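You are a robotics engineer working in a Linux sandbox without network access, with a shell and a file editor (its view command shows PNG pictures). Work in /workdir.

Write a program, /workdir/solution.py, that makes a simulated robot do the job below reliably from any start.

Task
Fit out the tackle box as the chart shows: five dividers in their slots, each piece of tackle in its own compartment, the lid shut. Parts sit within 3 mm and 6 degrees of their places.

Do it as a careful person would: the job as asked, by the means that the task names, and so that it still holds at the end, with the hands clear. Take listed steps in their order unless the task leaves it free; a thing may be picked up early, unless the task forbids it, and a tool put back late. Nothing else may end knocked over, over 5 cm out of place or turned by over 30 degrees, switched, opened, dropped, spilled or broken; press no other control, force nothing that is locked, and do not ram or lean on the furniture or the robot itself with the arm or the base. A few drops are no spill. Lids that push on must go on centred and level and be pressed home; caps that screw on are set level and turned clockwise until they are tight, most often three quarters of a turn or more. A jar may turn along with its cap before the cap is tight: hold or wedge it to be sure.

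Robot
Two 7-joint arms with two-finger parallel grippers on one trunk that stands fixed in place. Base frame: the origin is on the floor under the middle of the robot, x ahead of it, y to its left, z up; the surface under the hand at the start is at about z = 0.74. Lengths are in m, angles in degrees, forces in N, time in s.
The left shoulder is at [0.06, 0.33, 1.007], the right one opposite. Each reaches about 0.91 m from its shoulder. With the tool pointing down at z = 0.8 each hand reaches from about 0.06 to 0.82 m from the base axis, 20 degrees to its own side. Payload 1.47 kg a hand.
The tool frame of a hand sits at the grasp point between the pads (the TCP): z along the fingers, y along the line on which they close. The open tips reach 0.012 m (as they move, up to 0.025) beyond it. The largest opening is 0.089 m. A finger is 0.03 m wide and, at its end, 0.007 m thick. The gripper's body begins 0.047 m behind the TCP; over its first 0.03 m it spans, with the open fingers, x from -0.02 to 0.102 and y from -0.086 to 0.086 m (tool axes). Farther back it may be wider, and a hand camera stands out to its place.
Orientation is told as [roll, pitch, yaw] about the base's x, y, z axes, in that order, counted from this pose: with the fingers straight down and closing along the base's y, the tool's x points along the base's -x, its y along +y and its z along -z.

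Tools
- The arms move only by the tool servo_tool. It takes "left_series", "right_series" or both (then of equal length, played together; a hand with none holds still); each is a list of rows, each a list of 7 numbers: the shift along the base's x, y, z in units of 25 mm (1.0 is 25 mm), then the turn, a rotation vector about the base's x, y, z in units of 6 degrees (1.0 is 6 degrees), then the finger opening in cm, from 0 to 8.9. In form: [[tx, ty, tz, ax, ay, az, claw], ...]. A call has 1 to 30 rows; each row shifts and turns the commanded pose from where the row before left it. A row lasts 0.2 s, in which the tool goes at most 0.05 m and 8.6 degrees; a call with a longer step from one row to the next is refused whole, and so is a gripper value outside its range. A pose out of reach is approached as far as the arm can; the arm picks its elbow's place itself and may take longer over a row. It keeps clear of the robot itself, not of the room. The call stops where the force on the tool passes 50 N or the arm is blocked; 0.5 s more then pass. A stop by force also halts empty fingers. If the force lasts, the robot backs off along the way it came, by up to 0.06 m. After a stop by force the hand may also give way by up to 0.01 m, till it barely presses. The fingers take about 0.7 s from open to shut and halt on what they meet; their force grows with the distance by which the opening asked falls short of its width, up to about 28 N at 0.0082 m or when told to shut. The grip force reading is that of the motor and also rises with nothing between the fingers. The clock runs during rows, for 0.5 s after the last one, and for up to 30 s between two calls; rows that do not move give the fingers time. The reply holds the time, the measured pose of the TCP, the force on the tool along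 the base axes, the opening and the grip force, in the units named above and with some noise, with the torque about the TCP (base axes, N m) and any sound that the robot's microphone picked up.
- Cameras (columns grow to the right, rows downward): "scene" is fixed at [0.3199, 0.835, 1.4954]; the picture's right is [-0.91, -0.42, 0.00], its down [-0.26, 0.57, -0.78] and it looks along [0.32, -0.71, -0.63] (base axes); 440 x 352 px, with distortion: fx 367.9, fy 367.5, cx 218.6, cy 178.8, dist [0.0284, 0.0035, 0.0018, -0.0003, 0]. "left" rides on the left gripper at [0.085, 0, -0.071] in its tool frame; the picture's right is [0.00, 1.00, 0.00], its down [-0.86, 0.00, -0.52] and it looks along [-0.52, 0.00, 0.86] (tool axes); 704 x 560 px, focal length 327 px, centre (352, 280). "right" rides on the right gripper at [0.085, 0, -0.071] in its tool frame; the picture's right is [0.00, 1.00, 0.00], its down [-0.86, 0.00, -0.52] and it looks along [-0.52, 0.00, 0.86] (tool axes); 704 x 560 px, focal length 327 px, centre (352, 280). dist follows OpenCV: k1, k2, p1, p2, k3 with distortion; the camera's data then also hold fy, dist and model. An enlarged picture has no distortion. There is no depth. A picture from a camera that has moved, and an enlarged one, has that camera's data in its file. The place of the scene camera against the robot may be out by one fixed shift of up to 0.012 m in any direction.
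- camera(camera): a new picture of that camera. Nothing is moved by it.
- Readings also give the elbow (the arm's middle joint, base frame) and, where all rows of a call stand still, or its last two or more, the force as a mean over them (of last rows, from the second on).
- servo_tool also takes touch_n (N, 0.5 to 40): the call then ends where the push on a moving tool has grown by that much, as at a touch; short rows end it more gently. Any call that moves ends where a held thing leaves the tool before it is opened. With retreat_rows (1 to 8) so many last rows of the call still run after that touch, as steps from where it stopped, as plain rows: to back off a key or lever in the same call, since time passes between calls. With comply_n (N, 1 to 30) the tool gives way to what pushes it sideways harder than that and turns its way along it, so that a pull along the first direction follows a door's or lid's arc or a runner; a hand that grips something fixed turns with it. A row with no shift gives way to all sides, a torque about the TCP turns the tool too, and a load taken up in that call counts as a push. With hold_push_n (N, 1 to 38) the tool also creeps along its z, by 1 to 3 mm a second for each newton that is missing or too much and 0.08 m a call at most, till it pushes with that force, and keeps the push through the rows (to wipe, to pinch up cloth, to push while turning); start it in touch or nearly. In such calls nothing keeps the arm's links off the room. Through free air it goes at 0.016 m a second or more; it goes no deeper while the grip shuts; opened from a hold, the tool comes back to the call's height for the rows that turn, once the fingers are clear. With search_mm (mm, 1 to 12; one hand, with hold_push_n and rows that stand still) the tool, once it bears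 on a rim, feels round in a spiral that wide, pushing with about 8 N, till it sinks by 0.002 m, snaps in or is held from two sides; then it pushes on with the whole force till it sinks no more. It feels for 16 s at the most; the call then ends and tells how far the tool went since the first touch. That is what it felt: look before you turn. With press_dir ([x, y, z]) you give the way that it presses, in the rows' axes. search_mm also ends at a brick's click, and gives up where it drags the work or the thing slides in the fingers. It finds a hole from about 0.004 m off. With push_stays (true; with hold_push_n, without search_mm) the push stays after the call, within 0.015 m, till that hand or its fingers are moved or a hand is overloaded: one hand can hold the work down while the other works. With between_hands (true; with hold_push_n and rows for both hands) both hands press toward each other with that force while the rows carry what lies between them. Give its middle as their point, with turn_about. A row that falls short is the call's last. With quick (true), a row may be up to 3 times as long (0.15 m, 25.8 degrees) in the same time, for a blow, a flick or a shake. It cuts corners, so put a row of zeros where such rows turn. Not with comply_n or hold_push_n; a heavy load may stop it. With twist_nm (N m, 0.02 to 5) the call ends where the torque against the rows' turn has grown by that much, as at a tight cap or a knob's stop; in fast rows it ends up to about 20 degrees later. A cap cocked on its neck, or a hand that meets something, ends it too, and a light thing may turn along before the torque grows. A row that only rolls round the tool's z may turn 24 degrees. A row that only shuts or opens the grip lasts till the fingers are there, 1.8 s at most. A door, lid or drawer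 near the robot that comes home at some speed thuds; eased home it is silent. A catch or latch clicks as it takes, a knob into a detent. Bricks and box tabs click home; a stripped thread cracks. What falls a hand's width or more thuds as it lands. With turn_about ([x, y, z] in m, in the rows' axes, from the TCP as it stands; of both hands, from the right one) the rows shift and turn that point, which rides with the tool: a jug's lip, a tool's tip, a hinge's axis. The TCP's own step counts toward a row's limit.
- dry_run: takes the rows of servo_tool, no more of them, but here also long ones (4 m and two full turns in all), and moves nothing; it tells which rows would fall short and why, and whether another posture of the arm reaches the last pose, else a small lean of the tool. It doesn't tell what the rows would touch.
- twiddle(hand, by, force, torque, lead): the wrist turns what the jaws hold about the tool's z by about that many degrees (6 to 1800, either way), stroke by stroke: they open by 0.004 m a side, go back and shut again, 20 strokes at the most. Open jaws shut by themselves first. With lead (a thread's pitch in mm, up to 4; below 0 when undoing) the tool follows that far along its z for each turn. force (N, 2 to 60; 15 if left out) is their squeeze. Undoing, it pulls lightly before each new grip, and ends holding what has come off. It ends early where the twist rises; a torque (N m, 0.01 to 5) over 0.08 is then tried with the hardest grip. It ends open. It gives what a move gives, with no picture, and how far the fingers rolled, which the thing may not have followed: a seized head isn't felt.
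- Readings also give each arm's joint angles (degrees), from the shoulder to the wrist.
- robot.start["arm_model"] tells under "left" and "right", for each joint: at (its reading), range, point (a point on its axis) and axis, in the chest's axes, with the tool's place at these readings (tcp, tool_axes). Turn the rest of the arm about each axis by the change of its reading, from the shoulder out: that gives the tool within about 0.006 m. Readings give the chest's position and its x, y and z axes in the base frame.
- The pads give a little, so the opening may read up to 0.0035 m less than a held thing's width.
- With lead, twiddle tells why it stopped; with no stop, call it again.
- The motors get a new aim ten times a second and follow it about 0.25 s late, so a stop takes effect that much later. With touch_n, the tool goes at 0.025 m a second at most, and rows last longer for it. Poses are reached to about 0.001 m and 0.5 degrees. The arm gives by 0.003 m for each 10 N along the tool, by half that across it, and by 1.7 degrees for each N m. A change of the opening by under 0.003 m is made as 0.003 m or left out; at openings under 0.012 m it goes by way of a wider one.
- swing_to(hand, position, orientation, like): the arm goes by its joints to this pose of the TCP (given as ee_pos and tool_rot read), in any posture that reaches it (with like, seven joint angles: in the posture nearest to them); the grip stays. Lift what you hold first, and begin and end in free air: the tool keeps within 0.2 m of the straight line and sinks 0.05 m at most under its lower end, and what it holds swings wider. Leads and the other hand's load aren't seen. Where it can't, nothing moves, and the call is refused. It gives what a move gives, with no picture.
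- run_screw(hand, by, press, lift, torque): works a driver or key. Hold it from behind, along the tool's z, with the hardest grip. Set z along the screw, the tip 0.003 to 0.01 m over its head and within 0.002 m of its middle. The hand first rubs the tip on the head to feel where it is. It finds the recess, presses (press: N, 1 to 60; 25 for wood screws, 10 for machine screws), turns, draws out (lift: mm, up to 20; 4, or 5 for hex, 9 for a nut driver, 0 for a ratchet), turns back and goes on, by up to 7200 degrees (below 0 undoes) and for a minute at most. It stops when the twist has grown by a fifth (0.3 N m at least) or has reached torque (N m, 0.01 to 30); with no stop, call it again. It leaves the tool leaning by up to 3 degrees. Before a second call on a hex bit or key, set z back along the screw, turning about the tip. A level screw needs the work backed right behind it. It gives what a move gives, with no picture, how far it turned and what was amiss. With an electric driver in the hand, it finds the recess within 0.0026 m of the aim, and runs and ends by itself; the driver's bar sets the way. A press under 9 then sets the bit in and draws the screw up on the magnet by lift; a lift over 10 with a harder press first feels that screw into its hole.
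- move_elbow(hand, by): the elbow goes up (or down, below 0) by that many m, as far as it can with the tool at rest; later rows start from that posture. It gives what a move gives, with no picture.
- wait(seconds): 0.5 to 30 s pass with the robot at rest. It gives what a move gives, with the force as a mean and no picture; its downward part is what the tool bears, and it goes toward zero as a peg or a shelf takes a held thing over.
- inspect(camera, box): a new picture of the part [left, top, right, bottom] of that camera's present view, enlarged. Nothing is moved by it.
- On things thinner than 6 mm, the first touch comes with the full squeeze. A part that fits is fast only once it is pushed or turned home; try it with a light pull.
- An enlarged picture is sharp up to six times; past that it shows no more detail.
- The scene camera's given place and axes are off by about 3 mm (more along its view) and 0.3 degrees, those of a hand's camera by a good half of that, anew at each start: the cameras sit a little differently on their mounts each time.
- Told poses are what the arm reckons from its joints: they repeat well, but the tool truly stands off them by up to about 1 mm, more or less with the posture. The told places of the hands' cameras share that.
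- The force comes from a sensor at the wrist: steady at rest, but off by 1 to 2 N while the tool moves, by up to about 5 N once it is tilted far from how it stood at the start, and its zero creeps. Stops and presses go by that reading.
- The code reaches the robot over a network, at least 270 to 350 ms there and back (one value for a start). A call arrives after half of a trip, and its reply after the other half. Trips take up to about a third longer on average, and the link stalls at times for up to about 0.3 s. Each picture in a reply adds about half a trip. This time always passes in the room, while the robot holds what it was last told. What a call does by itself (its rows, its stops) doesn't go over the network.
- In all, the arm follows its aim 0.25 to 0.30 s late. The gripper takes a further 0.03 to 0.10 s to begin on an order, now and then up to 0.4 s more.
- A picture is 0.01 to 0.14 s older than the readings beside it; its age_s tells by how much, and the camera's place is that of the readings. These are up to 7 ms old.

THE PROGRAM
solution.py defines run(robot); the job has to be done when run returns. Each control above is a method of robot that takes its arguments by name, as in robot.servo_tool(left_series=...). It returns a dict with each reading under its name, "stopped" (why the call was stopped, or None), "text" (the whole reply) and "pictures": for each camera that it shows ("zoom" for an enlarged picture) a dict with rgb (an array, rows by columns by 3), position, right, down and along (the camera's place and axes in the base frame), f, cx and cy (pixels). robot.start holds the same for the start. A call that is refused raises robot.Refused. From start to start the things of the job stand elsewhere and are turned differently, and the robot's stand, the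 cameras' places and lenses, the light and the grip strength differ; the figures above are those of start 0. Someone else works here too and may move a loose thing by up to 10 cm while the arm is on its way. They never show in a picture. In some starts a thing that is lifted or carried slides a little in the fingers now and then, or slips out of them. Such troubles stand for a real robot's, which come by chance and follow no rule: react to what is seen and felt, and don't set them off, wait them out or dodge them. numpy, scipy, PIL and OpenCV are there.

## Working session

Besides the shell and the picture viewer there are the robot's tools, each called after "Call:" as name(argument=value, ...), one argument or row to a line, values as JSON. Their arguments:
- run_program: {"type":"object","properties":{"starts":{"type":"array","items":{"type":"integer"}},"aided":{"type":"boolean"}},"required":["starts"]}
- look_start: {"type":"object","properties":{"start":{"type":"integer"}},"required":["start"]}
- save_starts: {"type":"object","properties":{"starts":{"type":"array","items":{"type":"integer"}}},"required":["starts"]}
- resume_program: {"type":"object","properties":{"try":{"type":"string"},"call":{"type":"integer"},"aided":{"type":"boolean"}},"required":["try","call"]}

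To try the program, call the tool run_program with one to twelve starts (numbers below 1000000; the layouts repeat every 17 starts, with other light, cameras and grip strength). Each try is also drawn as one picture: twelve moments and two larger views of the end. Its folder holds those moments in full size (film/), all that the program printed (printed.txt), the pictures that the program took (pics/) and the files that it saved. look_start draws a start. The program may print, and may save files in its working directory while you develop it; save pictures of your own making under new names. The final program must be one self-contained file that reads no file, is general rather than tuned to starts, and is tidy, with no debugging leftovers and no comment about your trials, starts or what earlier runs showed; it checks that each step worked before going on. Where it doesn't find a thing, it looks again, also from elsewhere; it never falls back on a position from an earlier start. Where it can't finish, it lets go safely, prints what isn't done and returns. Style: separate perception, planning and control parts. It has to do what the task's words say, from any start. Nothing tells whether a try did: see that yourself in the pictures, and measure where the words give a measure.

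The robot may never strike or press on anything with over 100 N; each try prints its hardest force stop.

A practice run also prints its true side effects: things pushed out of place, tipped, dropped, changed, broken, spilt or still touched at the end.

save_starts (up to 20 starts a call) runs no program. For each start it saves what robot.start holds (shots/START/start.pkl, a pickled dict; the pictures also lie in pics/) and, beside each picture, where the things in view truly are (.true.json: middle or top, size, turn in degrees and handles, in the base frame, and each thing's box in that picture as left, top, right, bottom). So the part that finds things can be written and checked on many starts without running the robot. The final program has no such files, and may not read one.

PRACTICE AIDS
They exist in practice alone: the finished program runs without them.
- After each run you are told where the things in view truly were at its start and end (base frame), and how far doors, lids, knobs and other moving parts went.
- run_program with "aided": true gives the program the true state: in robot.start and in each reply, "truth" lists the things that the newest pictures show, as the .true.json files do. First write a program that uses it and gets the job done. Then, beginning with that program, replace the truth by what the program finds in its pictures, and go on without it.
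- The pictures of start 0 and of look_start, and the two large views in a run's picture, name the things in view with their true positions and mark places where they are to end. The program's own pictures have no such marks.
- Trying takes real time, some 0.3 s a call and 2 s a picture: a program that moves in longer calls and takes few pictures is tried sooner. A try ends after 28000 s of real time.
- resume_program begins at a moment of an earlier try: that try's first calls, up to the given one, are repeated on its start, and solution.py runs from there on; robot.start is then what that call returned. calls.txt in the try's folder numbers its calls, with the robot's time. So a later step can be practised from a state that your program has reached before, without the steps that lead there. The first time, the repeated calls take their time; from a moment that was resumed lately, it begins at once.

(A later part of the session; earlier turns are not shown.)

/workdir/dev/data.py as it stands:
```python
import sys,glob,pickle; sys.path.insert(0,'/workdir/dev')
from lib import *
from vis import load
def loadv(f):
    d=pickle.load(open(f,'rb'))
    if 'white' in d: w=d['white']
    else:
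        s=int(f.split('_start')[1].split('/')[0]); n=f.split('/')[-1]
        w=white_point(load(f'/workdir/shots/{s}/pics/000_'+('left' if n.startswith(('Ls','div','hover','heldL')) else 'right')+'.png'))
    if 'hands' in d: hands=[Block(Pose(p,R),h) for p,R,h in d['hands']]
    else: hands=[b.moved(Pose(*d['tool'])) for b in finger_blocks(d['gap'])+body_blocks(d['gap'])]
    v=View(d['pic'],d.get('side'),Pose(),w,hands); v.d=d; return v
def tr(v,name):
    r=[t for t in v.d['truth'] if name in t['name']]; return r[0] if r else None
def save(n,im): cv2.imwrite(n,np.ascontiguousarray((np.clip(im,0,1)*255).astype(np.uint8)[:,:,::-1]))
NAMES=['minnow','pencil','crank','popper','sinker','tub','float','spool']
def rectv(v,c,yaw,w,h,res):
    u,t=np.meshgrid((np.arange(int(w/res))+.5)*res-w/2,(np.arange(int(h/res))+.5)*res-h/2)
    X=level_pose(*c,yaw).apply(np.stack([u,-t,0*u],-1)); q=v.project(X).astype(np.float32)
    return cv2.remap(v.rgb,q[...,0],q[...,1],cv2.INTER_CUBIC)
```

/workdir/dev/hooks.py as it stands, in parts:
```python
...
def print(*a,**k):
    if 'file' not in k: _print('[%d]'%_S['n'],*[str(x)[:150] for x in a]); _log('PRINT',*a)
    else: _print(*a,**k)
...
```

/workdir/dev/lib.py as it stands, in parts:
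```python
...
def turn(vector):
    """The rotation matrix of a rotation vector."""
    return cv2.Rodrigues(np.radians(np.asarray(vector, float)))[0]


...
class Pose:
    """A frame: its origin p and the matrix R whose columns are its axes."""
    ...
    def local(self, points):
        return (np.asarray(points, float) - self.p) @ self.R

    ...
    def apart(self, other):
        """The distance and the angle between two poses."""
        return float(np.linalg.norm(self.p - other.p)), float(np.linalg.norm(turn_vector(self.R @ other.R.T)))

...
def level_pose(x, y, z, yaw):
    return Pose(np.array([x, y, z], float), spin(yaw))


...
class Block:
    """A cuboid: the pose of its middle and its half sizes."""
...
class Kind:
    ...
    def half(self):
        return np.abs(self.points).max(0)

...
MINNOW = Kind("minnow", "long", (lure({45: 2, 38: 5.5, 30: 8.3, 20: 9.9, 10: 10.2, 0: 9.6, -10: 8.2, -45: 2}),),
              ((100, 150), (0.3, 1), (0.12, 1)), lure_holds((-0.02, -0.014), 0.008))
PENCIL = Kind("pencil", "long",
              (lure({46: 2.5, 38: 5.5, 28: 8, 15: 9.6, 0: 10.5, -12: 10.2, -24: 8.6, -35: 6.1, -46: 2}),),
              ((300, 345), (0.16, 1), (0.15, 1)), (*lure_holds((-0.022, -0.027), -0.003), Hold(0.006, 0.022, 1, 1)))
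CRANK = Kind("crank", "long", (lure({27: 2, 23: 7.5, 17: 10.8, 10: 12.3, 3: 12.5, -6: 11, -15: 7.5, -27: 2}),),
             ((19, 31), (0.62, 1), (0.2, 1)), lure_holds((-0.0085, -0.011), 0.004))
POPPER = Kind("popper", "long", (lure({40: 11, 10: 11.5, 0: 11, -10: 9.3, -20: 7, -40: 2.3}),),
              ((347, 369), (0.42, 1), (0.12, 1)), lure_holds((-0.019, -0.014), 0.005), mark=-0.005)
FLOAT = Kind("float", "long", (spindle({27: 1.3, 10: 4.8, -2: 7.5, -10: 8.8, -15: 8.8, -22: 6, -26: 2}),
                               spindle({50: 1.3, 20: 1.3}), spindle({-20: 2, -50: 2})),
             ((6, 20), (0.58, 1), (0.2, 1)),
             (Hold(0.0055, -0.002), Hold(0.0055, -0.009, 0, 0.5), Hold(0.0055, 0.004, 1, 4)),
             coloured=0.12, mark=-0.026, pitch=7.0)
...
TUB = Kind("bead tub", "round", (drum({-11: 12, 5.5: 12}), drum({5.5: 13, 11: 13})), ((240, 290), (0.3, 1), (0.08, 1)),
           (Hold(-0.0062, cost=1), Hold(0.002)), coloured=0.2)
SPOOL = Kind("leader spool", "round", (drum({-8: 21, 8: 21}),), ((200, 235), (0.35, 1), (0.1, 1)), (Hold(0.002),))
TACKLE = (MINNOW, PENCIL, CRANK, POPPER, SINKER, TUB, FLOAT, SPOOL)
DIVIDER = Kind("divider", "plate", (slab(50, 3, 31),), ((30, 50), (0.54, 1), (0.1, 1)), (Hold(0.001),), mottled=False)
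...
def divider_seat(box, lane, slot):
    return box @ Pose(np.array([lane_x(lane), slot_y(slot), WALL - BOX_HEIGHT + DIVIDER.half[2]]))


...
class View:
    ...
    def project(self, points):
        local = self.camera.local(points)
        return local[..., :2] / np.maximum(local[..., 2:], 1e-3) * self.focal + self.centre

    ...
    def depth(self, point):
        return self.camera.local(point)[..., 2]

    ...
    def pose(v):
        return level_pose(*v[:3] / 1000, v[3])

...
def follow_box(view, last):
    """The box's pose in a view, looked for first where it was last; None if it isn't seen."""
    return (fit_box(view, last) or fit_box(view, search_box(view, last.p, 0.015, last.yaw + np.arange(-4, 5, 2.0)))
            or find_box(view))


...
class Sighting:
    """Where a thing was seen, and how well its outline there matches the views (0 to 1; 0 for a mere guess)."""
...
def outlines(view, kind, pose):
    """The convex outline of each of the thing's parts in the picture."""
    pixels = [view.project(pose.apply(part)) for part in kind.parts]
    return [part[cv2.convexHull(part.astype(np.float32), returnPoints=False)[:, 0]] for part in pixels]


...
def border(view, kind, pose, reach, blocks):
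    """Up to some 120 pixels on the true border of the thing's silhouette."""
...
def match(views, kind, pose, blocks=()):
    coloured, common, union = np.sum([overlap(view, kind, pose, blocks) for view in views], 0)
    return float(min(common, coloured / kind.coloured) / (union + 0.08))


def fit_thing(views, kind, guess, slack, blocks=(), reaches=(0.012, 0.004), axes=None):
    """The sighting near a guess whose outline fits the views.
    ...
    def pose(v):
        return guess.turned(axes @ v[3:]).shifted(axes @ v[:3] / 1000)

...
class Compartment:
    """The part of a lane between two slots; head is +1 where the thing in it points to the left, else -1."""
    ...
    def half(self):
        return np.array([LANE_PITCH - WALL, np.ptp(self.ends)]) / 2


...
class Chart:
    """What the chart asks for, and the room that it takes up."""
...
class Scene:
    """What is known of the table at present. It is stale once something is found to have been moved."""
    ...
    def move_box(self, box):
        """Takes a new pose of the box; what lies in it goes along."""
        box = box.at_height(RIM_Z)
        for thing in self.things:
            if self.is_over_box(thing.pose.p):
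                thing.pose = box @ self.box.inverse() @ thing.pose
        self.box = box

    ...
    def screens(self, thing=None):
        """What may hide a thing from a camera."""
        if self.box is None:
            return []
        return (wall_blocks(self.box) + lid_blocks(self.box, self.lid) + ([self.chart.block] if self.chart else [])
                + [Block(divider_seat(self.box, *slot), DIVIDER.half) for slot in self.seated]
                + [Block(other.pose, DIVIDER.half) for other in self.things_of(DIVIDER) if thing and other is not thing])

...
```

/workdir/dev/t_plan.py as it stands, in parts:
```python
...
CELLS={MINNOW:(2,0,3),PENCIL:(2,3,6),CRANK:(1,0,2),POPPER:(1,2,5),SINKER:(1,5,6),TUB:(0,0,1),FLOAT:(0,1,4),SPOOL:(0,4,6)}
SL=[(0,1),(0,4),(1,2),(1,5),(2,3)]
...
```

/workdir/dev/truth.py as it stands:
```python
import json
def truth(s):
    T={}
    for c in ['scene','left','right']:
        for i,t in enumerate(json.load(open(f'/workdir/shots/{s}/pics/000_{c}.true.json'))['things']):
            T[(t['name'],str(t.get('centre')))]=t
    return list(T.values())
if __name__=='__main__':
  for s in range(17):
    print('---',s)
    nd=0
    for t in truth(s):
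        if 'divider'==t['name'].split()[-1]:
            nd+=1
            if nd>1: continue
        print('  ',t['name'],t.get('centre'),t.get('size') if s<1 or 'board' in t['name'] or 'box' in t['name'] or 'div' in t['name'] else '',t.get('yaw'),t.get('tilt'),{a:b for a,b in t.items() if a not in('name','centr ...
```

```bash
cd /workdir && cat dev/t_fit.py dev/t_div.py; ls runs/013_start2/v0[67]*.pkl runs/013_start2/v1[4-9]*.pkl | tr '\n' ' ' | sed 's/runs\/013_start2\///g'; du -sh runs/013_start2; df -h /workdir | tail -1
```

```text
import sys,time; sys.path.insert(0,'dev')
from data import *
K=dict(zip(NAMES,(MINNOW,PENCIL,CRANK,POPPER,SINKER,TUB,FLOAT,SPOOL)))
def draw(v,kind,pose,reach=0.004,size=0.06,px=200):
    im=(np.clip(v.rgb,0,1)*255).astype(np.uint8).copy(); q=v.project(pose.p); r=size*v.focal/v.depth(pose.p); k=px/2/r
    M=np.array([[k,0,px/2-k*q[0]],[0,k,px/2-k*q[1]]]); im=cv2.warpAffine(im,M,(px,px),flags=cv2.INTER_CUBIC)
    for o in outlines(v,kind,pose): cv2.polylines(im,[np.round((o*k+M[:,2])*8).astype(np.int32)],True,(0,255,255),1,cv2.LINE_AA,3)
    for p in border(v,kind,pose,reach,()): cv2.circle(im,tuple(np.round(p*k+M[:,2]).astype(int).tolist()),0,(255,0,0),2)
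    return im
if __name__=='__main__':
  rows=[]
  for s in (0,1,4,6):
    row=[]
    for n,kind in K.items():
        V=[loadv(f) for f in sorted(glob.glob(f'runs/007_start{s}/{n}[01].pkl'))]; t=tr(V[0],n); c=np.array(t['centre'])
        g=level_pose(*c,t['yaw']+180)
        if n=='tub' and t['tilt']>45: continue
        t0=time.time(); r=fit_thing(V,kind,g.shifted([0.003,-0.002,0.003]).turned([0,0,5]),np.array([20,20,8,3 if kind.form=='long' else 10,10,30.]))
        print(s,n,((r.pose.p-c)*1000).round(1),'yaw',round(wrap(r.pose.yaw-g.yaw),1),'tilt',round(np.degrees(np.arccos(r.pose.R[2,2]))),t['tilt'],'m',round(r.match,2),'%.2fs'%(time.time()-t0))
        row.append(np.vstack([draw(v,kind,r.pose,size=max(kind.half)*1.2+0.005) for v in (V+V)[:2]]))
    rows.append(np.hstack((row+[row[0]*0]*8)[:8]))
  save('dev/a.png',np.vstack(rows)/255)
import sys; sys.path.insert(0,'dev')
from t_fit import *
def crop(v,p,size=0.05,px=250,im=None):
    im=(np.clip(v.rgb,0,1)*255).astype(np.uint8).copy() if im is None else im; q=v.project(p); r=size*v.focal/v.depth(p); k=px/2/r
    return cv2.warpAffine(im,np.array([[k,0,px/2-k*q[0]],[0,k,px/2-k*q[1]]]),(px,px),flags=cv2.INTER_LINEAR)
if __name__=='__main__':
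  A=[];B=[];C=[]
  for n,p in ((48,(.5,.23,.767)),(66,(.508,.269,.767)),(135,(.468,-.029,.76)),(136,(.468,-.029,.76)),(62,(.524,-.061,.76))):
    v=loadv('runs/008_start2/v%03d.pkl'%n); p=np.array(p)
    A.append(crop(v,p)); m=v.colour(*DIVIDER.colour)
    B.append(crop(v,p,im=np.dstack([m*255]*3).astype(np.uint8)))
    C.append(crop(v,p,im=(np.dstack([v.sat,np.clip((v.hue-15)/60,0,1),v.sat*0])*255).astype(np.uint8)))
  save('dev/a.png',np.vstack([np.hstack(A),np.hstack(B),np.hstack(C)])/255)
v064.pkl v065.pkl v069.pkl v073.pkl v076.pkl v1401.pkl v1403.pkl v1405.pkl v1407.pkl v1409.pkl v1411.pkl v1413.pkl v1415.pkl v1417.pkl v1419.pkl v1421.pkl v1423.pkl v1425.pkl v1427.pkl v1429.pkl v143.pkl v1431.pkl v1433.pkl v1435.pkl v1437.pkl v1439.pkl v1441.pkl v1443.pkl v1445.pkl v1447.pkl v1449.pkl v145.pkl v1451.pkl v1453.pkl v1455.pkl v1457.pkl v1459.pkl v146.pkl v1461.pkl v1463.pkl v1465.pkl v1467.pkl v1469.pkl v147.pkl v1472.pkl v1475.pkl v1478.pkl v1482.pkl v1485.pkl v1487.pkl v1489.pkl v1491.pkl v1493.pkl v1495.pkl v1497.pkl v1499.pkl v1501.pkl v1503.pkl v1505.pkl v1507.pkl v1509.pkl v1511.pkl v1513.pkl v1515.pkl v1517.pkl v1519.pkl v152.pkl v1521.pkl v1523.pkl v1525.pkl v1527.pkl v1529.pkl v153.pkl v1531.pkl v1533.pkl v1535.pkl v1537.pkl v1539.pkl v1541.pkl v1543.pkl v1545.pkl v1547.pkl v1549.pkl v1551.pkl v1553.pkl v1555.pkl v1557.pkl v1559.pkl v156.pkl v1561.pkl v1563.pkl v1565.pkl v1568.pkl v1571.pkl v1574.pkl v1576.pkl v1578.pkl v1580.pkl v1582.pkl v1584.pkl v1587.pkl v159.pkl v1590.pkl v1593.pkl v1596.pkl v1602.pkl v1606.pkl v1608.pkl v1610.pkl v1612.pkl v1614.pkl v1617.pkl v162.pkl v1620.pkl v1623.pkl v1625.pkl v1627.pkl v1629.pkl v1631.pkl v1633.pkl v1636.pkl v1639.pkl v1642.pkl v1645.pkl v1648.pkl v165.pkl v1650.pkl v1652.pkl v1654.pkl v1656.pkl v1658.pkl v1660.pkl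 v1662.pkl v1664.pkl v1666.pkl v1668.pkl v1670.pkl v1672.pkl v1674.pkl v1676.pkl v1678.pkl v1680.pkl v1682.pkl v1684.pkl v1686.pkl v1688.pkl v169.pkl v1690.pkl v1692.pkl v1694.pkl v1696.pkl v1698.pkl v1700.pkl v1702.pkl v1704.pkl v1706.pkl v1708.pkl v1710.pkl v1712.pkl v1714.pkl v1716.pkl v1718.pkl v1720.pkl v1722.pkl v1724.pkl v1726.pkl v1728.pkl v1730.pkl v1732.pkl v1734.pkl v1736.pkl v1738.pkl v1740.pkl v1742.pkl v1744.pkl v1746.pkl v1748.pkl v1750.pkl v1752.pkl v1754.pkl v1756.pkl v1758.pkl v176.pkl v1760.pkl v1762.pkl v1764.pkl v1766.pkl v1768.pkl v177.pkl v1770.pkl v1772.pkl v1774.pkl v1776.pkl v1778.pkl v178.pkl v1780.pkl v1782.pkl v1784.pkl v1786.pkl v1788.pkl v1790.pkl v1792.pkl v1794.pkl v1796.pkl v1798.pkl v1800.pkl v1802.pkl v1804.pkl v1806.pkl v1808.pkl v1810.pkl v1812.pkl v1814.pkl v1816.pkl v1818.pkl v1820.pkl v1822.pkl v1824.pkl v1826.pkl v1828.pkl v183.pkl v1830.pkl v1832.pkl v1834.pkl v1836.pkl v1838.pkl v184.pkl v1840.pkl v1842.pkl v1844.pkl v1846.pkl v1848.pkl v1850.pkl v1852.pkl v1854.pkl v1856.pkl v1858.pkl v1860.pkl v1862.pkl v1864.pkl v1866.pkl v1868.pkl v187.pkl v1870.pkl v1872.pkl v1874.pkl v1876.pkl v1878.pkl v1880.pkl v1882.pkl v1884.pkl v1886.pkl v1888.pkl v1890.pkl v1892.pkl v1894.pkl v1896.pkl v1898.pkl v190.pkl v1900.pkl v1902.pkl v1904.pkl v1906.pkl v1908.pkl v1910.pkl v1912.pkl v1914.pkl v1916.pkl v1918.pkl v1920.pkl v1922.pkl v1924.pkl v1926.pkl v1928.pkl v193.pkl v1930.pkl v1932.pkl v1934.pkl v1936.pkl v1938.pkl v1940.pkl v1942.pkl v1944.pkl v1946.pkl v1948.pkl v1950.pkl v1952.pkl v1954.pkl v1956.pkl v1958.pkl v196.pkl v1960.pkl v1962.pkl v1964.pkl v1966.pkl v1968.pkl v1970.pkl v1972.pkl v1974.pkl v1976.pkl v1978.pkl v1980.pkl v1982.pkl v1984.pkl v1986.pkl v1988.pkl v199.pkl v1990.pkl v1992.pkl v1994.pkl v1996.pkl v1998.pkl 2.2G	runs/013_start2
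/dev/vda        252G  4.5G   77G   6% /
```

```bash
cd /workdir && cd runs/013_start2 && for f in v*.pkl; do n=${f:1:-4}; if [ $((10#$n)) -gt 720 ]; then rm $f; fi; done; rm -rf pics; cd /workdir
cat > dev/sc.py <<'EOF'
import sys; sys.path.insert(0,'/workdir/dev')
from t_div import *
from t_plan import CELLS,SL
KN={k.name:k for k in (*TACKLE,DIVIDER)}
KEY={'minnow':'minnow','pencil':'pencil','crank':'crank','popper':'popper','sinker':'sinker','bead tub':'tub','float':'float','leader spool':'spool','divider':'yellow divider'}
def V(run,*ns): return [loadv(glob.glob('/workdir/runs/%s*/'%run)[0]+'v%03d.pkl'%n) for n in ns]
def scene_at(v):
    d=v.d; sc=Scene(Pose(*d['box'])); b=follow_box(v,sc.box)
    sc.seated=set(d['seated']); sc.things=[Sighting(KN[n],Pose(p,R),m) for n,p,R,m in d['things']]
    sc.chart=Chart(SL,{k:Compartment(*c) for k,c in CELLS.items()},Block(Pose(np.array([3.,0,0])),np.ones(3)*.1))
    if d.get('board'): sc.board=Pose(*d['board'])
    if d.get('rack'): sc.rack=Pose(*d['rack'])
    if b is not None: sc.move_box(b)
    return sc
def truth_of(vs,kind,p=None):
    c=[t for v in vs for t in v.d['truth'] or [] if KEY[kind.name] in t['name']]
    return min(c,key=lambda t:0 if p is None else np.linalg.norm(np.array(t['centre'])-p)) if c else None
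def fmt(a): return ','.join('%.1f'%x for x in a)
def drawb(v,kind,pose,blocks,reach=0.004,size=0.06,px=240):
    im=(np.clip(v.rgb,0,1)**0.7*255).astype(np.uint8).copy(); q=v.project(pose.p); r=size*v.focal/v.depth(pose.p); k=px/2/r
    M=np.array([[k,0,px/2-k*q[0]],[0,k,px/2-k*q[1]]]); im=cv2.warpAffine(im,M,(px,px),flags=cv2.INTER_CUBIC)
    for o in outlines(v,kind,pose): cv2.polylines(im,[np.round((o*k+M[:,2])*8).astype(np.int32)],True,(0,255,255),1,cv2.LINE_AA,3)
    for p in border(v,kind,pose,reach,blocks): cv2.circle(im,tuple(np.round(p*k+M[:,2]).astype(int).tolist()),0,(255,0,0),2)
    return im
def mont(n,ims,cols):
    ims=list(ims)
    while len(ims)%cols: ims.append(ims[0]*0)
    save(n,np.vstack([np.hstack(ims[i:i+cols]) for i in range(0,len(ims),cols)])/255)
EOF
cat > dev/t1.py <<'EOF'
from sc import *
ims=[]
for sl,ns in (((1,5),(64,65)),((1,5),(69,73)),((2,3),(152,153)),((2,3),(156,159)),((2,3),(187,190))):
    vs=V('013',*ns); sc=scene_at(vs[1]); seat=divider_seat(sc.box,*sl); B=sc.screens()
    seen=fit_thing(vs,DIVIDER,seat,np.array([1,2,4,3,3,3]),B,(0.006,0.003))
    print(ns,'m%.2f'%seen.match,fmt(seat.local(seen.pose.p)*1000),'%.1f'%seen.pose.apart(seat)[1],'m at seat %.2f'%match(vs,DIVIDER,seat,B))
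    ims+=[drawb(v,DIVIDER,seat,B,0.006,0.04,200) for v in vs]
mont('dev/a.png',ims,5)
EOF
python dev/t1.py
```

```text
(64, 65) m0.80 -0.1,0.1,3.8 1.1 m at seat 0.72
(69, 73) m0.89 0.0,-0.5,4.1 2.1 m at seat 0.74
(152, 153) m0.91 0.2,0.1,4.5 2.3 m at seat 0.75
(156, 159) m0.87 0.1,0.3,2.8 1.5 m at seat 0.77
(187, 190) m0.86 0.2,0.4,2.8 1.9 m at seat 0.72
```

View /workdir/dev/a.png

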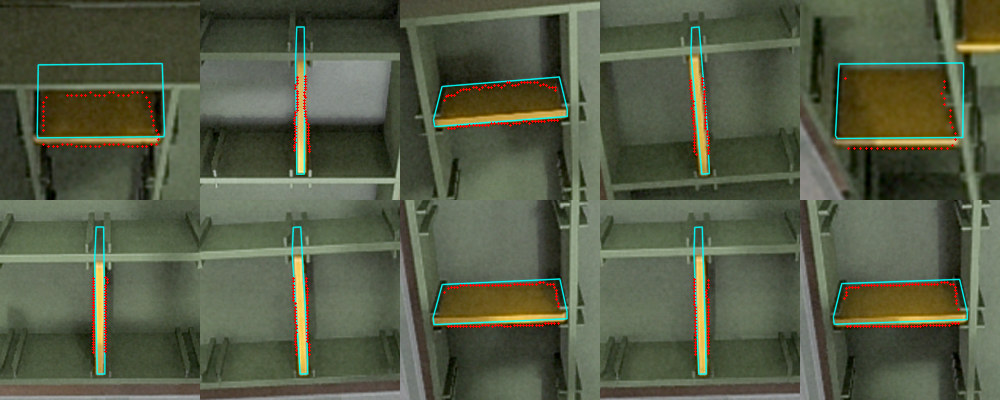

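```bash
cd /workdir && cat > dev/t2.py <<'EOF'
from sc import *
CASES=[(MINNOW,(294,299)),(PENCIL,(325,328)),(CRANK,(355,359)),(POPPER,(389,392)),(TUB,(597,600)),(FLOAT,(627,630)),(SPOOL,(671,675))]
def true_pose(vs,k):
    t=truth_of(vs,k); return level_pose(*t['centre'],t['yaw']+180)@Pose(R=turn([0,k.pitch,0]))
if __name__=='__main__':
  ims=[]
  for k,ns in CASES:
    vs=V('013',*ns); sc=scene_at(vs[1]); B=sc.screens(); p=true_pose(vs,k)
    ims+=[drawb(v,k,p,B,0.008,k.half.max()*1.1+0.012,250) for v in vs]
  mont('dev/a.png',ims,5)
EOF
python dev/t2.py
```

```text
(no output)
```

View /workdir/dev/a.png

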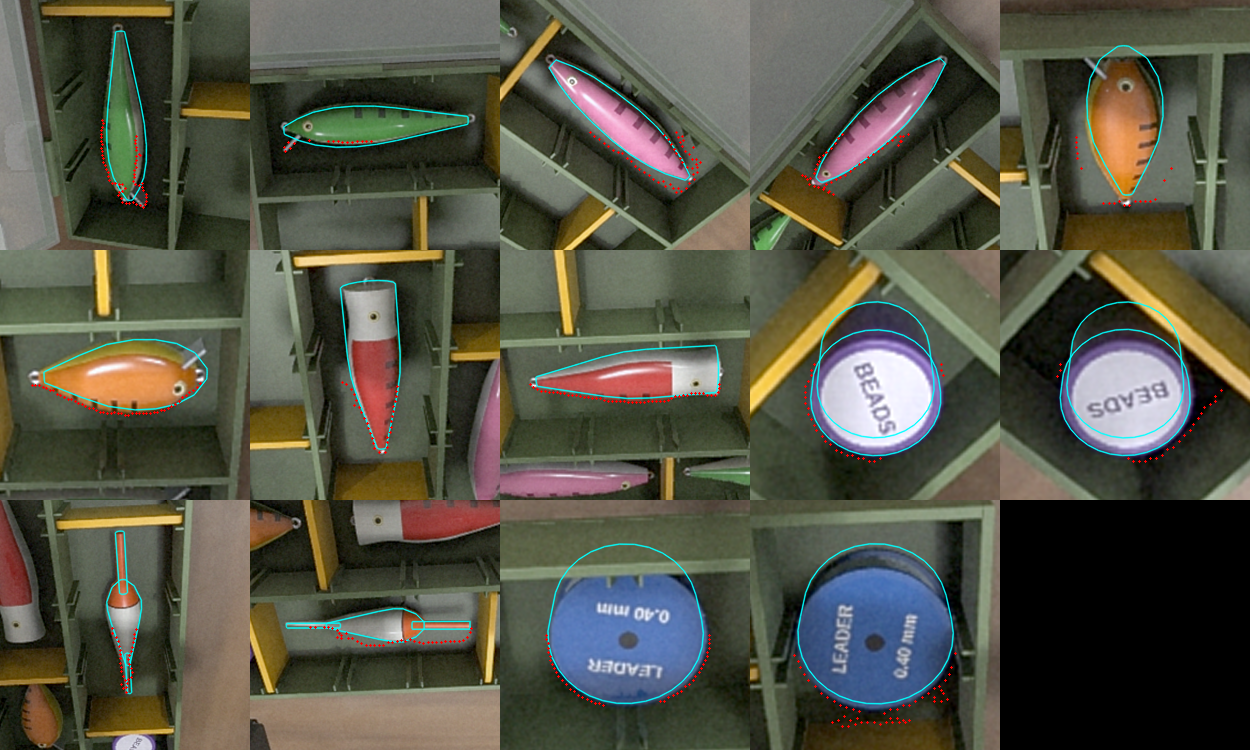

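```bash
cd /workdir && wc -l src/*.py && cat src/a_head.py src/b_models.py
```

```text
   126 src/a_head.py
   282 src/b_models.py
    82 src/c_view.py
   127 src/d_box.py
   315 src/e_things.py
   127 src/f_chart.py
   108 src/j_plan.py
   379 src/k_scene.py
   113 src/l_moves.py
   190 src/m_control.py
   258 src/n_scout.py
   161 src/p_handle.py
   171 src/q_job.py
  2439 total
"""Fits out a tackle box as its chart shows: dividers, then tackle, then the lid.

The file has six parts: geometry, the models of the things, perception, planning, control, and the job itself.
Lengths are in metres and angles in degrees.
"""
import heapq
from collections import Counter
from dataclasses import dataclass, field, replace
from functools import cached_property, lru_cache
from itertools import islice, product

import cv2
import numpy as np
from scipy import ndimage
from scipy.optimize import least_squares, linear_sum_assignment
from scipy.spatial import ConvexHull
from scipy.spatial.transform import Rotation

# ======================================================================================================================
# Geometry
# ======================================================================================================================

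UP = np.array([0.0, 0.0, 1.0])
FINGERS_DOWN = np.diag([-1.0, 1.0, -1.0])


def turn(vector):
    """The rotation matrix of a rotation vector."""
    return cv2.Rodrigues(np.radians(np.asarray(vector, float)))[0]


def turn_vector(matrix):
    return Rotation.from_matrix(matrix).as_rotvec(degrees=True)


def spin(yaw):
    return turn(UP * yaw)


def unit(vector):
    return np.asarray(vector, float) / np.linalg.norm(vector)


def wrap(angle, period=360.0):
    return (angle + period / 2) % period - period / 2


def cross(a, b):
    return np.array([a[1] * b[2] - a[2] * b[1], a[2] * b[0] - a[0] * b[2], a[0] * b[1] - a[1] * b[0]])


def angle_between(a, b):
    return float(np.degrees(np.arctan2(np.linalg.norm(cross(a, b)), np.dot(a, b))))


def heading(vector):
    return float(np.degrees(np.arctan2(vector[1], vector[0])))


def swing(source, target):
    """The shortest rotation vector that takes one direction to another."""
    axis = cross(source, target)
    return axis / max(np.linalg.norm(axis), 1e-12) * angle_between(source, target)


def grid(*axes):
    return np.stack(np.meshgrid(*axes, indexing="ij"), -1).reshape(-1, len(axes))


@dataclass(frozen=True, eq=False)
class Pose:
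    """A frame: its origin p and the matrix R whose columns are its axes."""
    p: np.ndarray = field(default_factory=lambda: np.zeros(3))
    R: np.ndarray = field(default_factory=lambda: np.eye(3))

    def __matmul__(self, other):
        return Pose(self.p + self.R @ other.p, self.R @ other.R)

    def inverse(self):
        return Pose(-self.R.T @ self.p, self.R.T)

    def apply(self, points):
        return np.asarray(points, float) @ self.R.T + self.p

    def local(self, points):
        return (np.asarray(points, float) - self.p) @ self.R

    def shifted(self, vector):
        return Pose(self.p + vector, self.R)

    def turned(self, vector):
        """Turned about its own origin by a rotation vector given in the base's axes."""
        return Pose(self.p, turn(vector) @ self.R)

    def raised(self, height):
        return self.shifted(UP * height)

    def at_height(self, z):
        return self.raised(z - self.p[2])

    def turned_about(self, point, vector):
        return Pose(point + turn(vector) @ (self.p - point), turn(vector) @ self.R)

    def apart(self, other):
        """The distance and the angle between two poses."""
        return float(np.linalg.norm(self.p - other.p)), float(np.linalg.norm(turn_vector(self.R @ other.R.T)))

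    @property
    def yaw(self):
        return heading(self.R[:, 0])


def level_pose(x, y, z, yaw):
    return Pose(np.array([x, y, z], float), spin(yaw))


def tool_pose(position, yaw=0.0, pitch=0.0, roll=0.0):
    """A tool pose with the fingers down; a positive pitch swings the finger tips toward the hand camera's side."""
    return Pose(np.array(position, float), spin(yaw) @ turn([0, pitch, 0]) @ turn([roll, 0, 0]) @ FINGERS_DOWN)


def lean_and_yaw(matrix):
    """Splits a tool's orientation into a yaw of the upright tool and a lean (a rotation vector) after it."""
    lean = swing(-UP, matrix[:, 2])
    return lean, heading((turn(-lean) @ matrix @ FINGERS_DOWN)[:, 0])


# ======================================================================================================================
# Models of the things and of the hand
# ======================================================================================================================

TABLE_Z = 0.74
WORK_AREA = np.array([[0.15, -0.75], [0.92, 0.6]])

# The box's frame lies in the middle of its rim, x toward the hinge and y to the left.
BOX_HALF = np.array([0.0825, 0.116])
BOX_HEIGHT = 0.036
WALL = 0.003
LANES, SLOTS = 3, 5
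LANE_PITCH = (2 * BOX_HALF[0] - WALL) / LANES
SLOT_PITCH = 2 * (BOX_HALF[1] - WALL) / (SLOTS + 1)
RIM_Z = TABLE_Z + BOX_HEIGHT
FLOOR_Z = TABLE_Z + WALL


def lane_x(lane):
    """Lanes count from the front."""
    return (lane - (LANES - 1) / 2) * LANE_PITCH


def slot_y(slot):
    """Slots count from 1 at the left; 0 and SLOTS + 1 are the end walls."""
    return ((SLOTS + 1) / 2 - slot) * SLOT_PITCH


WIDE_OPEN = 0.0888
CAMERA = Pose(np.array([0.085, 0.0, -0.071]), turn([0, -31.1, 0]) @ spin(90))


def tip_reach(gap):
    """How far the finger tips stand out beyond the TCP; they swing on links."""
    return float(np.sqrt(0.055 ** 2 - (gap / 2 - 0.009) ** 2)) - 0.0299


@dataclass(frozen=True, eq=False)
class Block:
    """A cuboid: the pose of its middle and its half sizes."""
    pose: Pose
    half: np.ndarray

    @staticmethod
    def spanning(low, high, frame=Pose()):
        low, high = np.array(low, float), np.array(high, float)
        return Block(frame @ Pose((low + high) / 2), np.abs(high - low) / 2)

    def moved(self, frame):
        return Block(frame @ self.pose, self.half)

    def distance(self, points):
        excess = np.abs(self.pose.local(points)) - self.half
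        return np.linalg.norm(np.maximum(excess, 0), axis=-1) + np.minimum(excess.max(-1), 0)

    def entry(self, origin, rays):
        """After how many of its lengths each ray from the origin enters the block; infinite where it misses."""
        start, along = self.pose.local(origin), rays @ self.pose.R + 1e-12
        first, second = (-self.half - start) / along, (self.half - start) / along
        near, far = np.minimum(first, second).max(-1), np.maximum(first, second).min(-1)
        return np.where((near <= far) & (near > 0), near, np.inf)

    def grown(self, margin):
        return Block(self.pose, self.half + margin)

    def corners(self):
        return self.pose.apply(grid([-1, 1], [-1, 1], [-1, 1]) * self.half)

    def surface(self, spacing):
        points = grid(*(np.linspace(-1, 1, int(np.ceil(2 * half / spacing)) + 1) for half in self.half))
        return self.pose.apply(points[np.abs(points).max(1) > 0.999] * self.half)


PAD_HALF = 0.015


def finger_blocks(gap):
    """The fingers in the tool frame: a plate with a narrower bar on its back, which tapers toward the tip."""
    tip, pad = tip_reach(gap), gap / 2
    layers = ((PAD_HALF, 0, 0.0075, 0), (0.009, 0.0075, 0.01, 0.0015), (0.009, 0.01, 0.0137, 0.006))
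    return [Block.spanning((-width, side * (pad + inner), tip - low), (width, side * (pad + outer), tip - 0.044))
            for side in (-1, 1) for width, inner, outer, low in layers]


def body_blocks(gap):
    """The rest of the hand in the tool frame: links, housing, wrist and camera."""
    tip, pad, elbow = tip_reach(gap), gap / 2, 0.054 + 0.37 * gap
    blocks = [Block.spanning((-0.027, -0.054, -0.045), (0.027, 0.054, -0.080)),
              Block.spanning((-0.057, -0.050, -0.080), (0.045, 0.050, -0.150)),
              Block.spanning((-0.050, -0.050, -0.150), (0.050, 0.050, -0.290)),
              Block.spanning((0.045, -0.016, -0.064), (0.104, 0.016, -0.125))]
    for side in (-1, 1):
        blocks += [Block.spanning((-0.015, side * pad, tip - 0.039), (0.015, side * (pad + 0.018), tip - 0.070)),
                   Block.spanning((-0.009, side * pad, tip - 0.049), (0.009, side * (pad + 0.028), tip - 0.070)),
                   Block.spanning((-0.008, side * pad, tip - 0.057), (0.008, side * (pad + 0.038), tip - 0.080)),
                   Block.spanning((-0.008, side * 0.04, tip - 0.066), (0.008, side * elbow, tip - 0.095))]
    return blocks


def hand_blocks(tool, gap):
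    return [block.moved(tool) for block in finger_blocks(gap) + body_blocks(gap)]


def wall_blocks(box):
    """The box's floor and walls."""
    x, y = BOX_HALF
    spans = [((-x, -y, -BOX_HEIGHT), (x, y, WALL - BOX_HEIGHT))]
    spans += [((middle - WALL / 2, -y, -BOX_HEIGHT), (middle + WALL / 2, y, 0))
              for middle in lane_x(np.arange(LANES + 1) - 0.5)]
    spans += [((-x, side * y, -BOX_HEIGHT), (x, side * (y - WALL), 0)) for side in (-1, 1)]
    return [Block.spanning(low, high, box) for low, high in spans]


def rib_blocks(box):
    """The pairs of ribs that form the slots."""
    return [Block(box @ Pose(np.array([x, y, -BOX_HEIGHT / 2 - 0.001])), np.array([0.0045, 0.004, BOX_HEIGHT / 2]))
            for x, y in grid(lane_x(np.arange(LANES + 1) - 0.5), slot_y(np.arange(1, SLOTS + 1)))]


LID_OPEN = 125.0
HINGE = np.array([0.084, 0.0, 0.001])
LID_LENGTH, TAB_END = 0.167, 0.180


def lid_frame(box, angle):
    """The lid's frame: the origin on the hinge, the lid along -x."""
    return box @ Pose(HINGE, turn([0, angle, 0]))


def lid_blocks(box, angle=LID_OPEN):
    frame = lid_frame(box, angle)
    return [Block.spanning((0, -BOX_HALF[1], -0.001), (-LID_LENGTH, BOX_HALF[1], 0.003), frame),
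            Block.spanning((-LID_LENGTH, -0.02, -0.001), (-TAB_END, 0.02, 0.004), frame)]


def spindle(profile, flatness=1.0):
    """Points on a body along x, from its half widths in mm at places along it."""
    angles = np.linspace(0, 2 * np.pi, 16, endpoint=False)
    return np.array([(x, width * np.cos(angle), flatness * width * np.sin(angle))
                     for x, width in profile.items() for angle in angles]) / 1000


def drum(profile):
    """Points on a body round z, from its radii in mm at heights along it."""
    angles = np.linspace(0, 2 * np.pi, 32, endpoint=False)
    return np.array([(radius * np.cos(angle), radius * np.sin(angle), z)
                     for z, radius in profile.items() for angle in angles]) / 1000


def slab(*size):
    return grid([-1, 1], [-1, 1], [-1, 1]) * size / 2000


def lure(profile):
    return spindle(profile, 8 / max(profile.values()))


@dataclass(frozen=True)
class Hold:
    """A place for the pads on a thing, with a cost for choosing it.

    The finger tips reach past the thing's middle by the bite. Lengthwise the pads are centred on the place or, with a
    side of -1 or 1, begin there and lie wholly on that side of it.
    """
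    bite: float
    place: float = 0.0
    side: int = 0
    cost: float = 0.0


def lure_holds(tails, waist):
    """Fingers fit into a lane only round a lure's thin tail; its waist serves for moving it on the table."""
    return (*(Hold(0.006, place, -1, cost) for cost, place in enumerate(tails)), Hold(0.0055, waist, 0, 3))


@dataclass(frozen=True, eq=False)
class Kind:
    """A kind of thing: its convex parts, and the ranges of hue, saturation and value of its own colour.

    A long thing has x toward its head or its white stem, a round one z along its axis, a plate y through its faces.
    A mottled thing shows its own colour on at least the coloured share of its outline, round the mark along its x.
    """
    name: str
    form: str
    parts: tuple
    colour: tuple
    holds: tuple = ()
    mottled: bool = True
    coloured: float = 0.4
    mark: float = 0.0
    pitch: float = 0.0

    @cached_property
    def points(self):
        return np.concatenate(self.parts)

    @cached_property
    def half(self):
        return np.abs(self.points).max(0)

    @cached_property
    def faces(self):
        return [np.unique(ConvexHull(part).equations.round(6), axis=0) for part in self.parts]

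    @cached_property
    def skin(self):
        """Points about a millimetre apart along all of the thing's edges."""
        edges = [part[[face[corner - 1], face[corner]]] for part in self.parts for face in ConvexHull(part).simplices
                 for corner in range(3)]
        points = np.concatenate([np.linspace(*edge, int(np.linalg.norm(edge[1] - edge[0]) / 0.001) + 2)
                                 for edge in edges])
        return points[np.unique(points.round(3), axis=0, return_index=True)[1]]

    @cached_property
    def rough_skin(self):
        return self.skin[np.unique(np.round(self.skin / 0.004), axis=0, return_index=True)[1]]

    def resting(self, pose, z):
        """The pose at that height at which the thing's lowest point lies on the level z."""
        return pose.raised(z - pose.apply(self.points)[:, 2].min())


MINNOW = Kind("minnow", "long", (lure({45: 2, 38: 5.5, 30: 8.3, 20: 9.9, 10: 10.2, 0: 9.6, -10: 8.2, -45: 2}),),
              ((100, 150), (0.3, 1), (0.12, 1)), lure_holds((-0.02, -0.014), 0.008))
PENCIL = Kind("pencil", "long",
              (lure({46: 2.5, 38: 5.5, 28: 8, 15: 9.6, 0: 10.5, -12: 10.2, -24: 8.6, -35: 6.1, -46: 2}),),
              ((300, 345), (0.16, 1), (0.15, 1)), (*lure_holds((-0.022, -0.027), -0.003), Hold(0.006, 0.022, 1, 1)))
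CRANK = Kind("crank", "long", (lure({27: 2, 23: 7.5, 17: 10.8, 10: 12.3, 3: 12.5, -6: 11, -15: 7.5, -27: 2}),),
             ((19, 31), (0.62, 1), (0.2, 1)), lure_holds((-0.0085, -0.011), 0.004))
POPPER = Kind("popper", "long", (lure({40: 11, 10: 11.5, 0: 11, -10: 9.3, -20: 7, -40: 2.3}),),
              ((347, 369), (0.42, 1), (0.12, 1)), lure_holds((-0.019, -0.014), 0.005), mark=-0.005)
FLOAT = Kind("float", "long", (spindle({27: 1.3, 10: 4.8, -2: 7.5, -10: 8.8, -15: 8.8, -22: 6, -26: 2}),
                               spindle({50: 1.3, 20: 1.3}), spindle({-20: 2, -50: 2})),
             ((6, 20), (0.58, 1), (0.2, 1)),
             (Hold(0.0055, -0.002), Hold(0.0055, -0.009, 0, 0.5), Hold(0.0055, 0.004, 1, 4)),
             coloured=0.12, mark=-0.026, pitch=7.0)
SINKER = Kind("sinker", "round", (drum({-11.5: 10, -9.5: 11, -3: 10, 4: 7.3, 8.5: 3}),),
              ((0, 360), (0, 0.17), (0.1, 0.62)), (Hold(0.001), Hold(0.0065)))
TUB = Kind("bead tub", "round", (drum({-11: 12, 5.5: 12}), drum({5.5: 13, 11: 13})), ((240, 290), (0.3, 1), (0.08, 1)),
           (Hold(-0.0062, cost=1), Hold(0.002)), coloured=0.2)
SPOOL = Kind("leader spool", "round", (drum({-8: 21, 8: 21}),), ((200, 235), (0.35, 1), (0.1, 1)), (Hold(0.002),))
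TACKLE = (MINNOW, PENCIL, CRANK, POPPER, SINKER, TUB, FLOAT, SPOOL)

DIVIDER = Kind("divider", "plate", (slab(50, 3, 31),), ((30, 50), (0.54, 1), (0.1, 1)), (Hold(0.001),), mottled=False)
DIVIDER_COUNT = 5
DRAWING_HALF = np.array([0.1125, 0.16])
TABLE_WOOD = ((14, 30), (0.12, 0.65), (0.12, 1))
LIGHT_WOOD = ((30, 45), (0.15, 1), (0.15, 1))
BOARD = Kind("tackle board", "board", (slab(220, 230, 12),), LIGHT_WOOD, mottled=False)
RACK = Kind("divider rack", "board", (slab(100, 200, 12),), LIGHT_WOOD, mottled=False)
BOARD_Z = TABLE_Z + 2 * BOARD.half[2]

TABLE = Block.spanning((0.1, -1.5, 0), (1.5, 1.5, TABLE_Z))
RACK_PITCH = 0.04


def board_blocks(board):
    """The tackle board with the rails and pegs of its cradle."""
    top = BOARD.half[2]
    return ([Block(board, BOARD.half)]
            + [Block.spanning((x - 0.002, 0.029, top), (x + 0.002, 0.053, top + 0.005), board) for x in (0.018, 0.038)]
            + [Block.spanning((0.022, y - 0.003, top), (0.036, y + 0.003, top + 0.007), board) for y in (0.007, 0.09)])


def rack_places(rack):
    """The poses in which dividers stand in the rack."""
    return [rack @ Pose(np.array([0, RACK_PITCH * (place - (DIVIDER_COUNT - 1) / 2), RACK.half[2] + DIVIDER.half[2]]))
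            for place in range(DIVIDER_COUNT)]


def rack_blocks(rack):
    """The rack with a pair of rails at each place."""
    low = -DIVIDER.half[2]
    return [Block(rack, RACK.half)] + [
        Block.spanning((-0.029, side * 0.0025, low), (0.029, side * 0.0065, low + 0.008), place)
        for place in rack_places(rack) for side in (-1, 1)]


def divider_seat(box, lane, slot):
    return box @ Pose(np.array([lane_x(lane), slot_y(slot), WALL - BOX_HEIGHT + DIVIDER.half[2]]))
```

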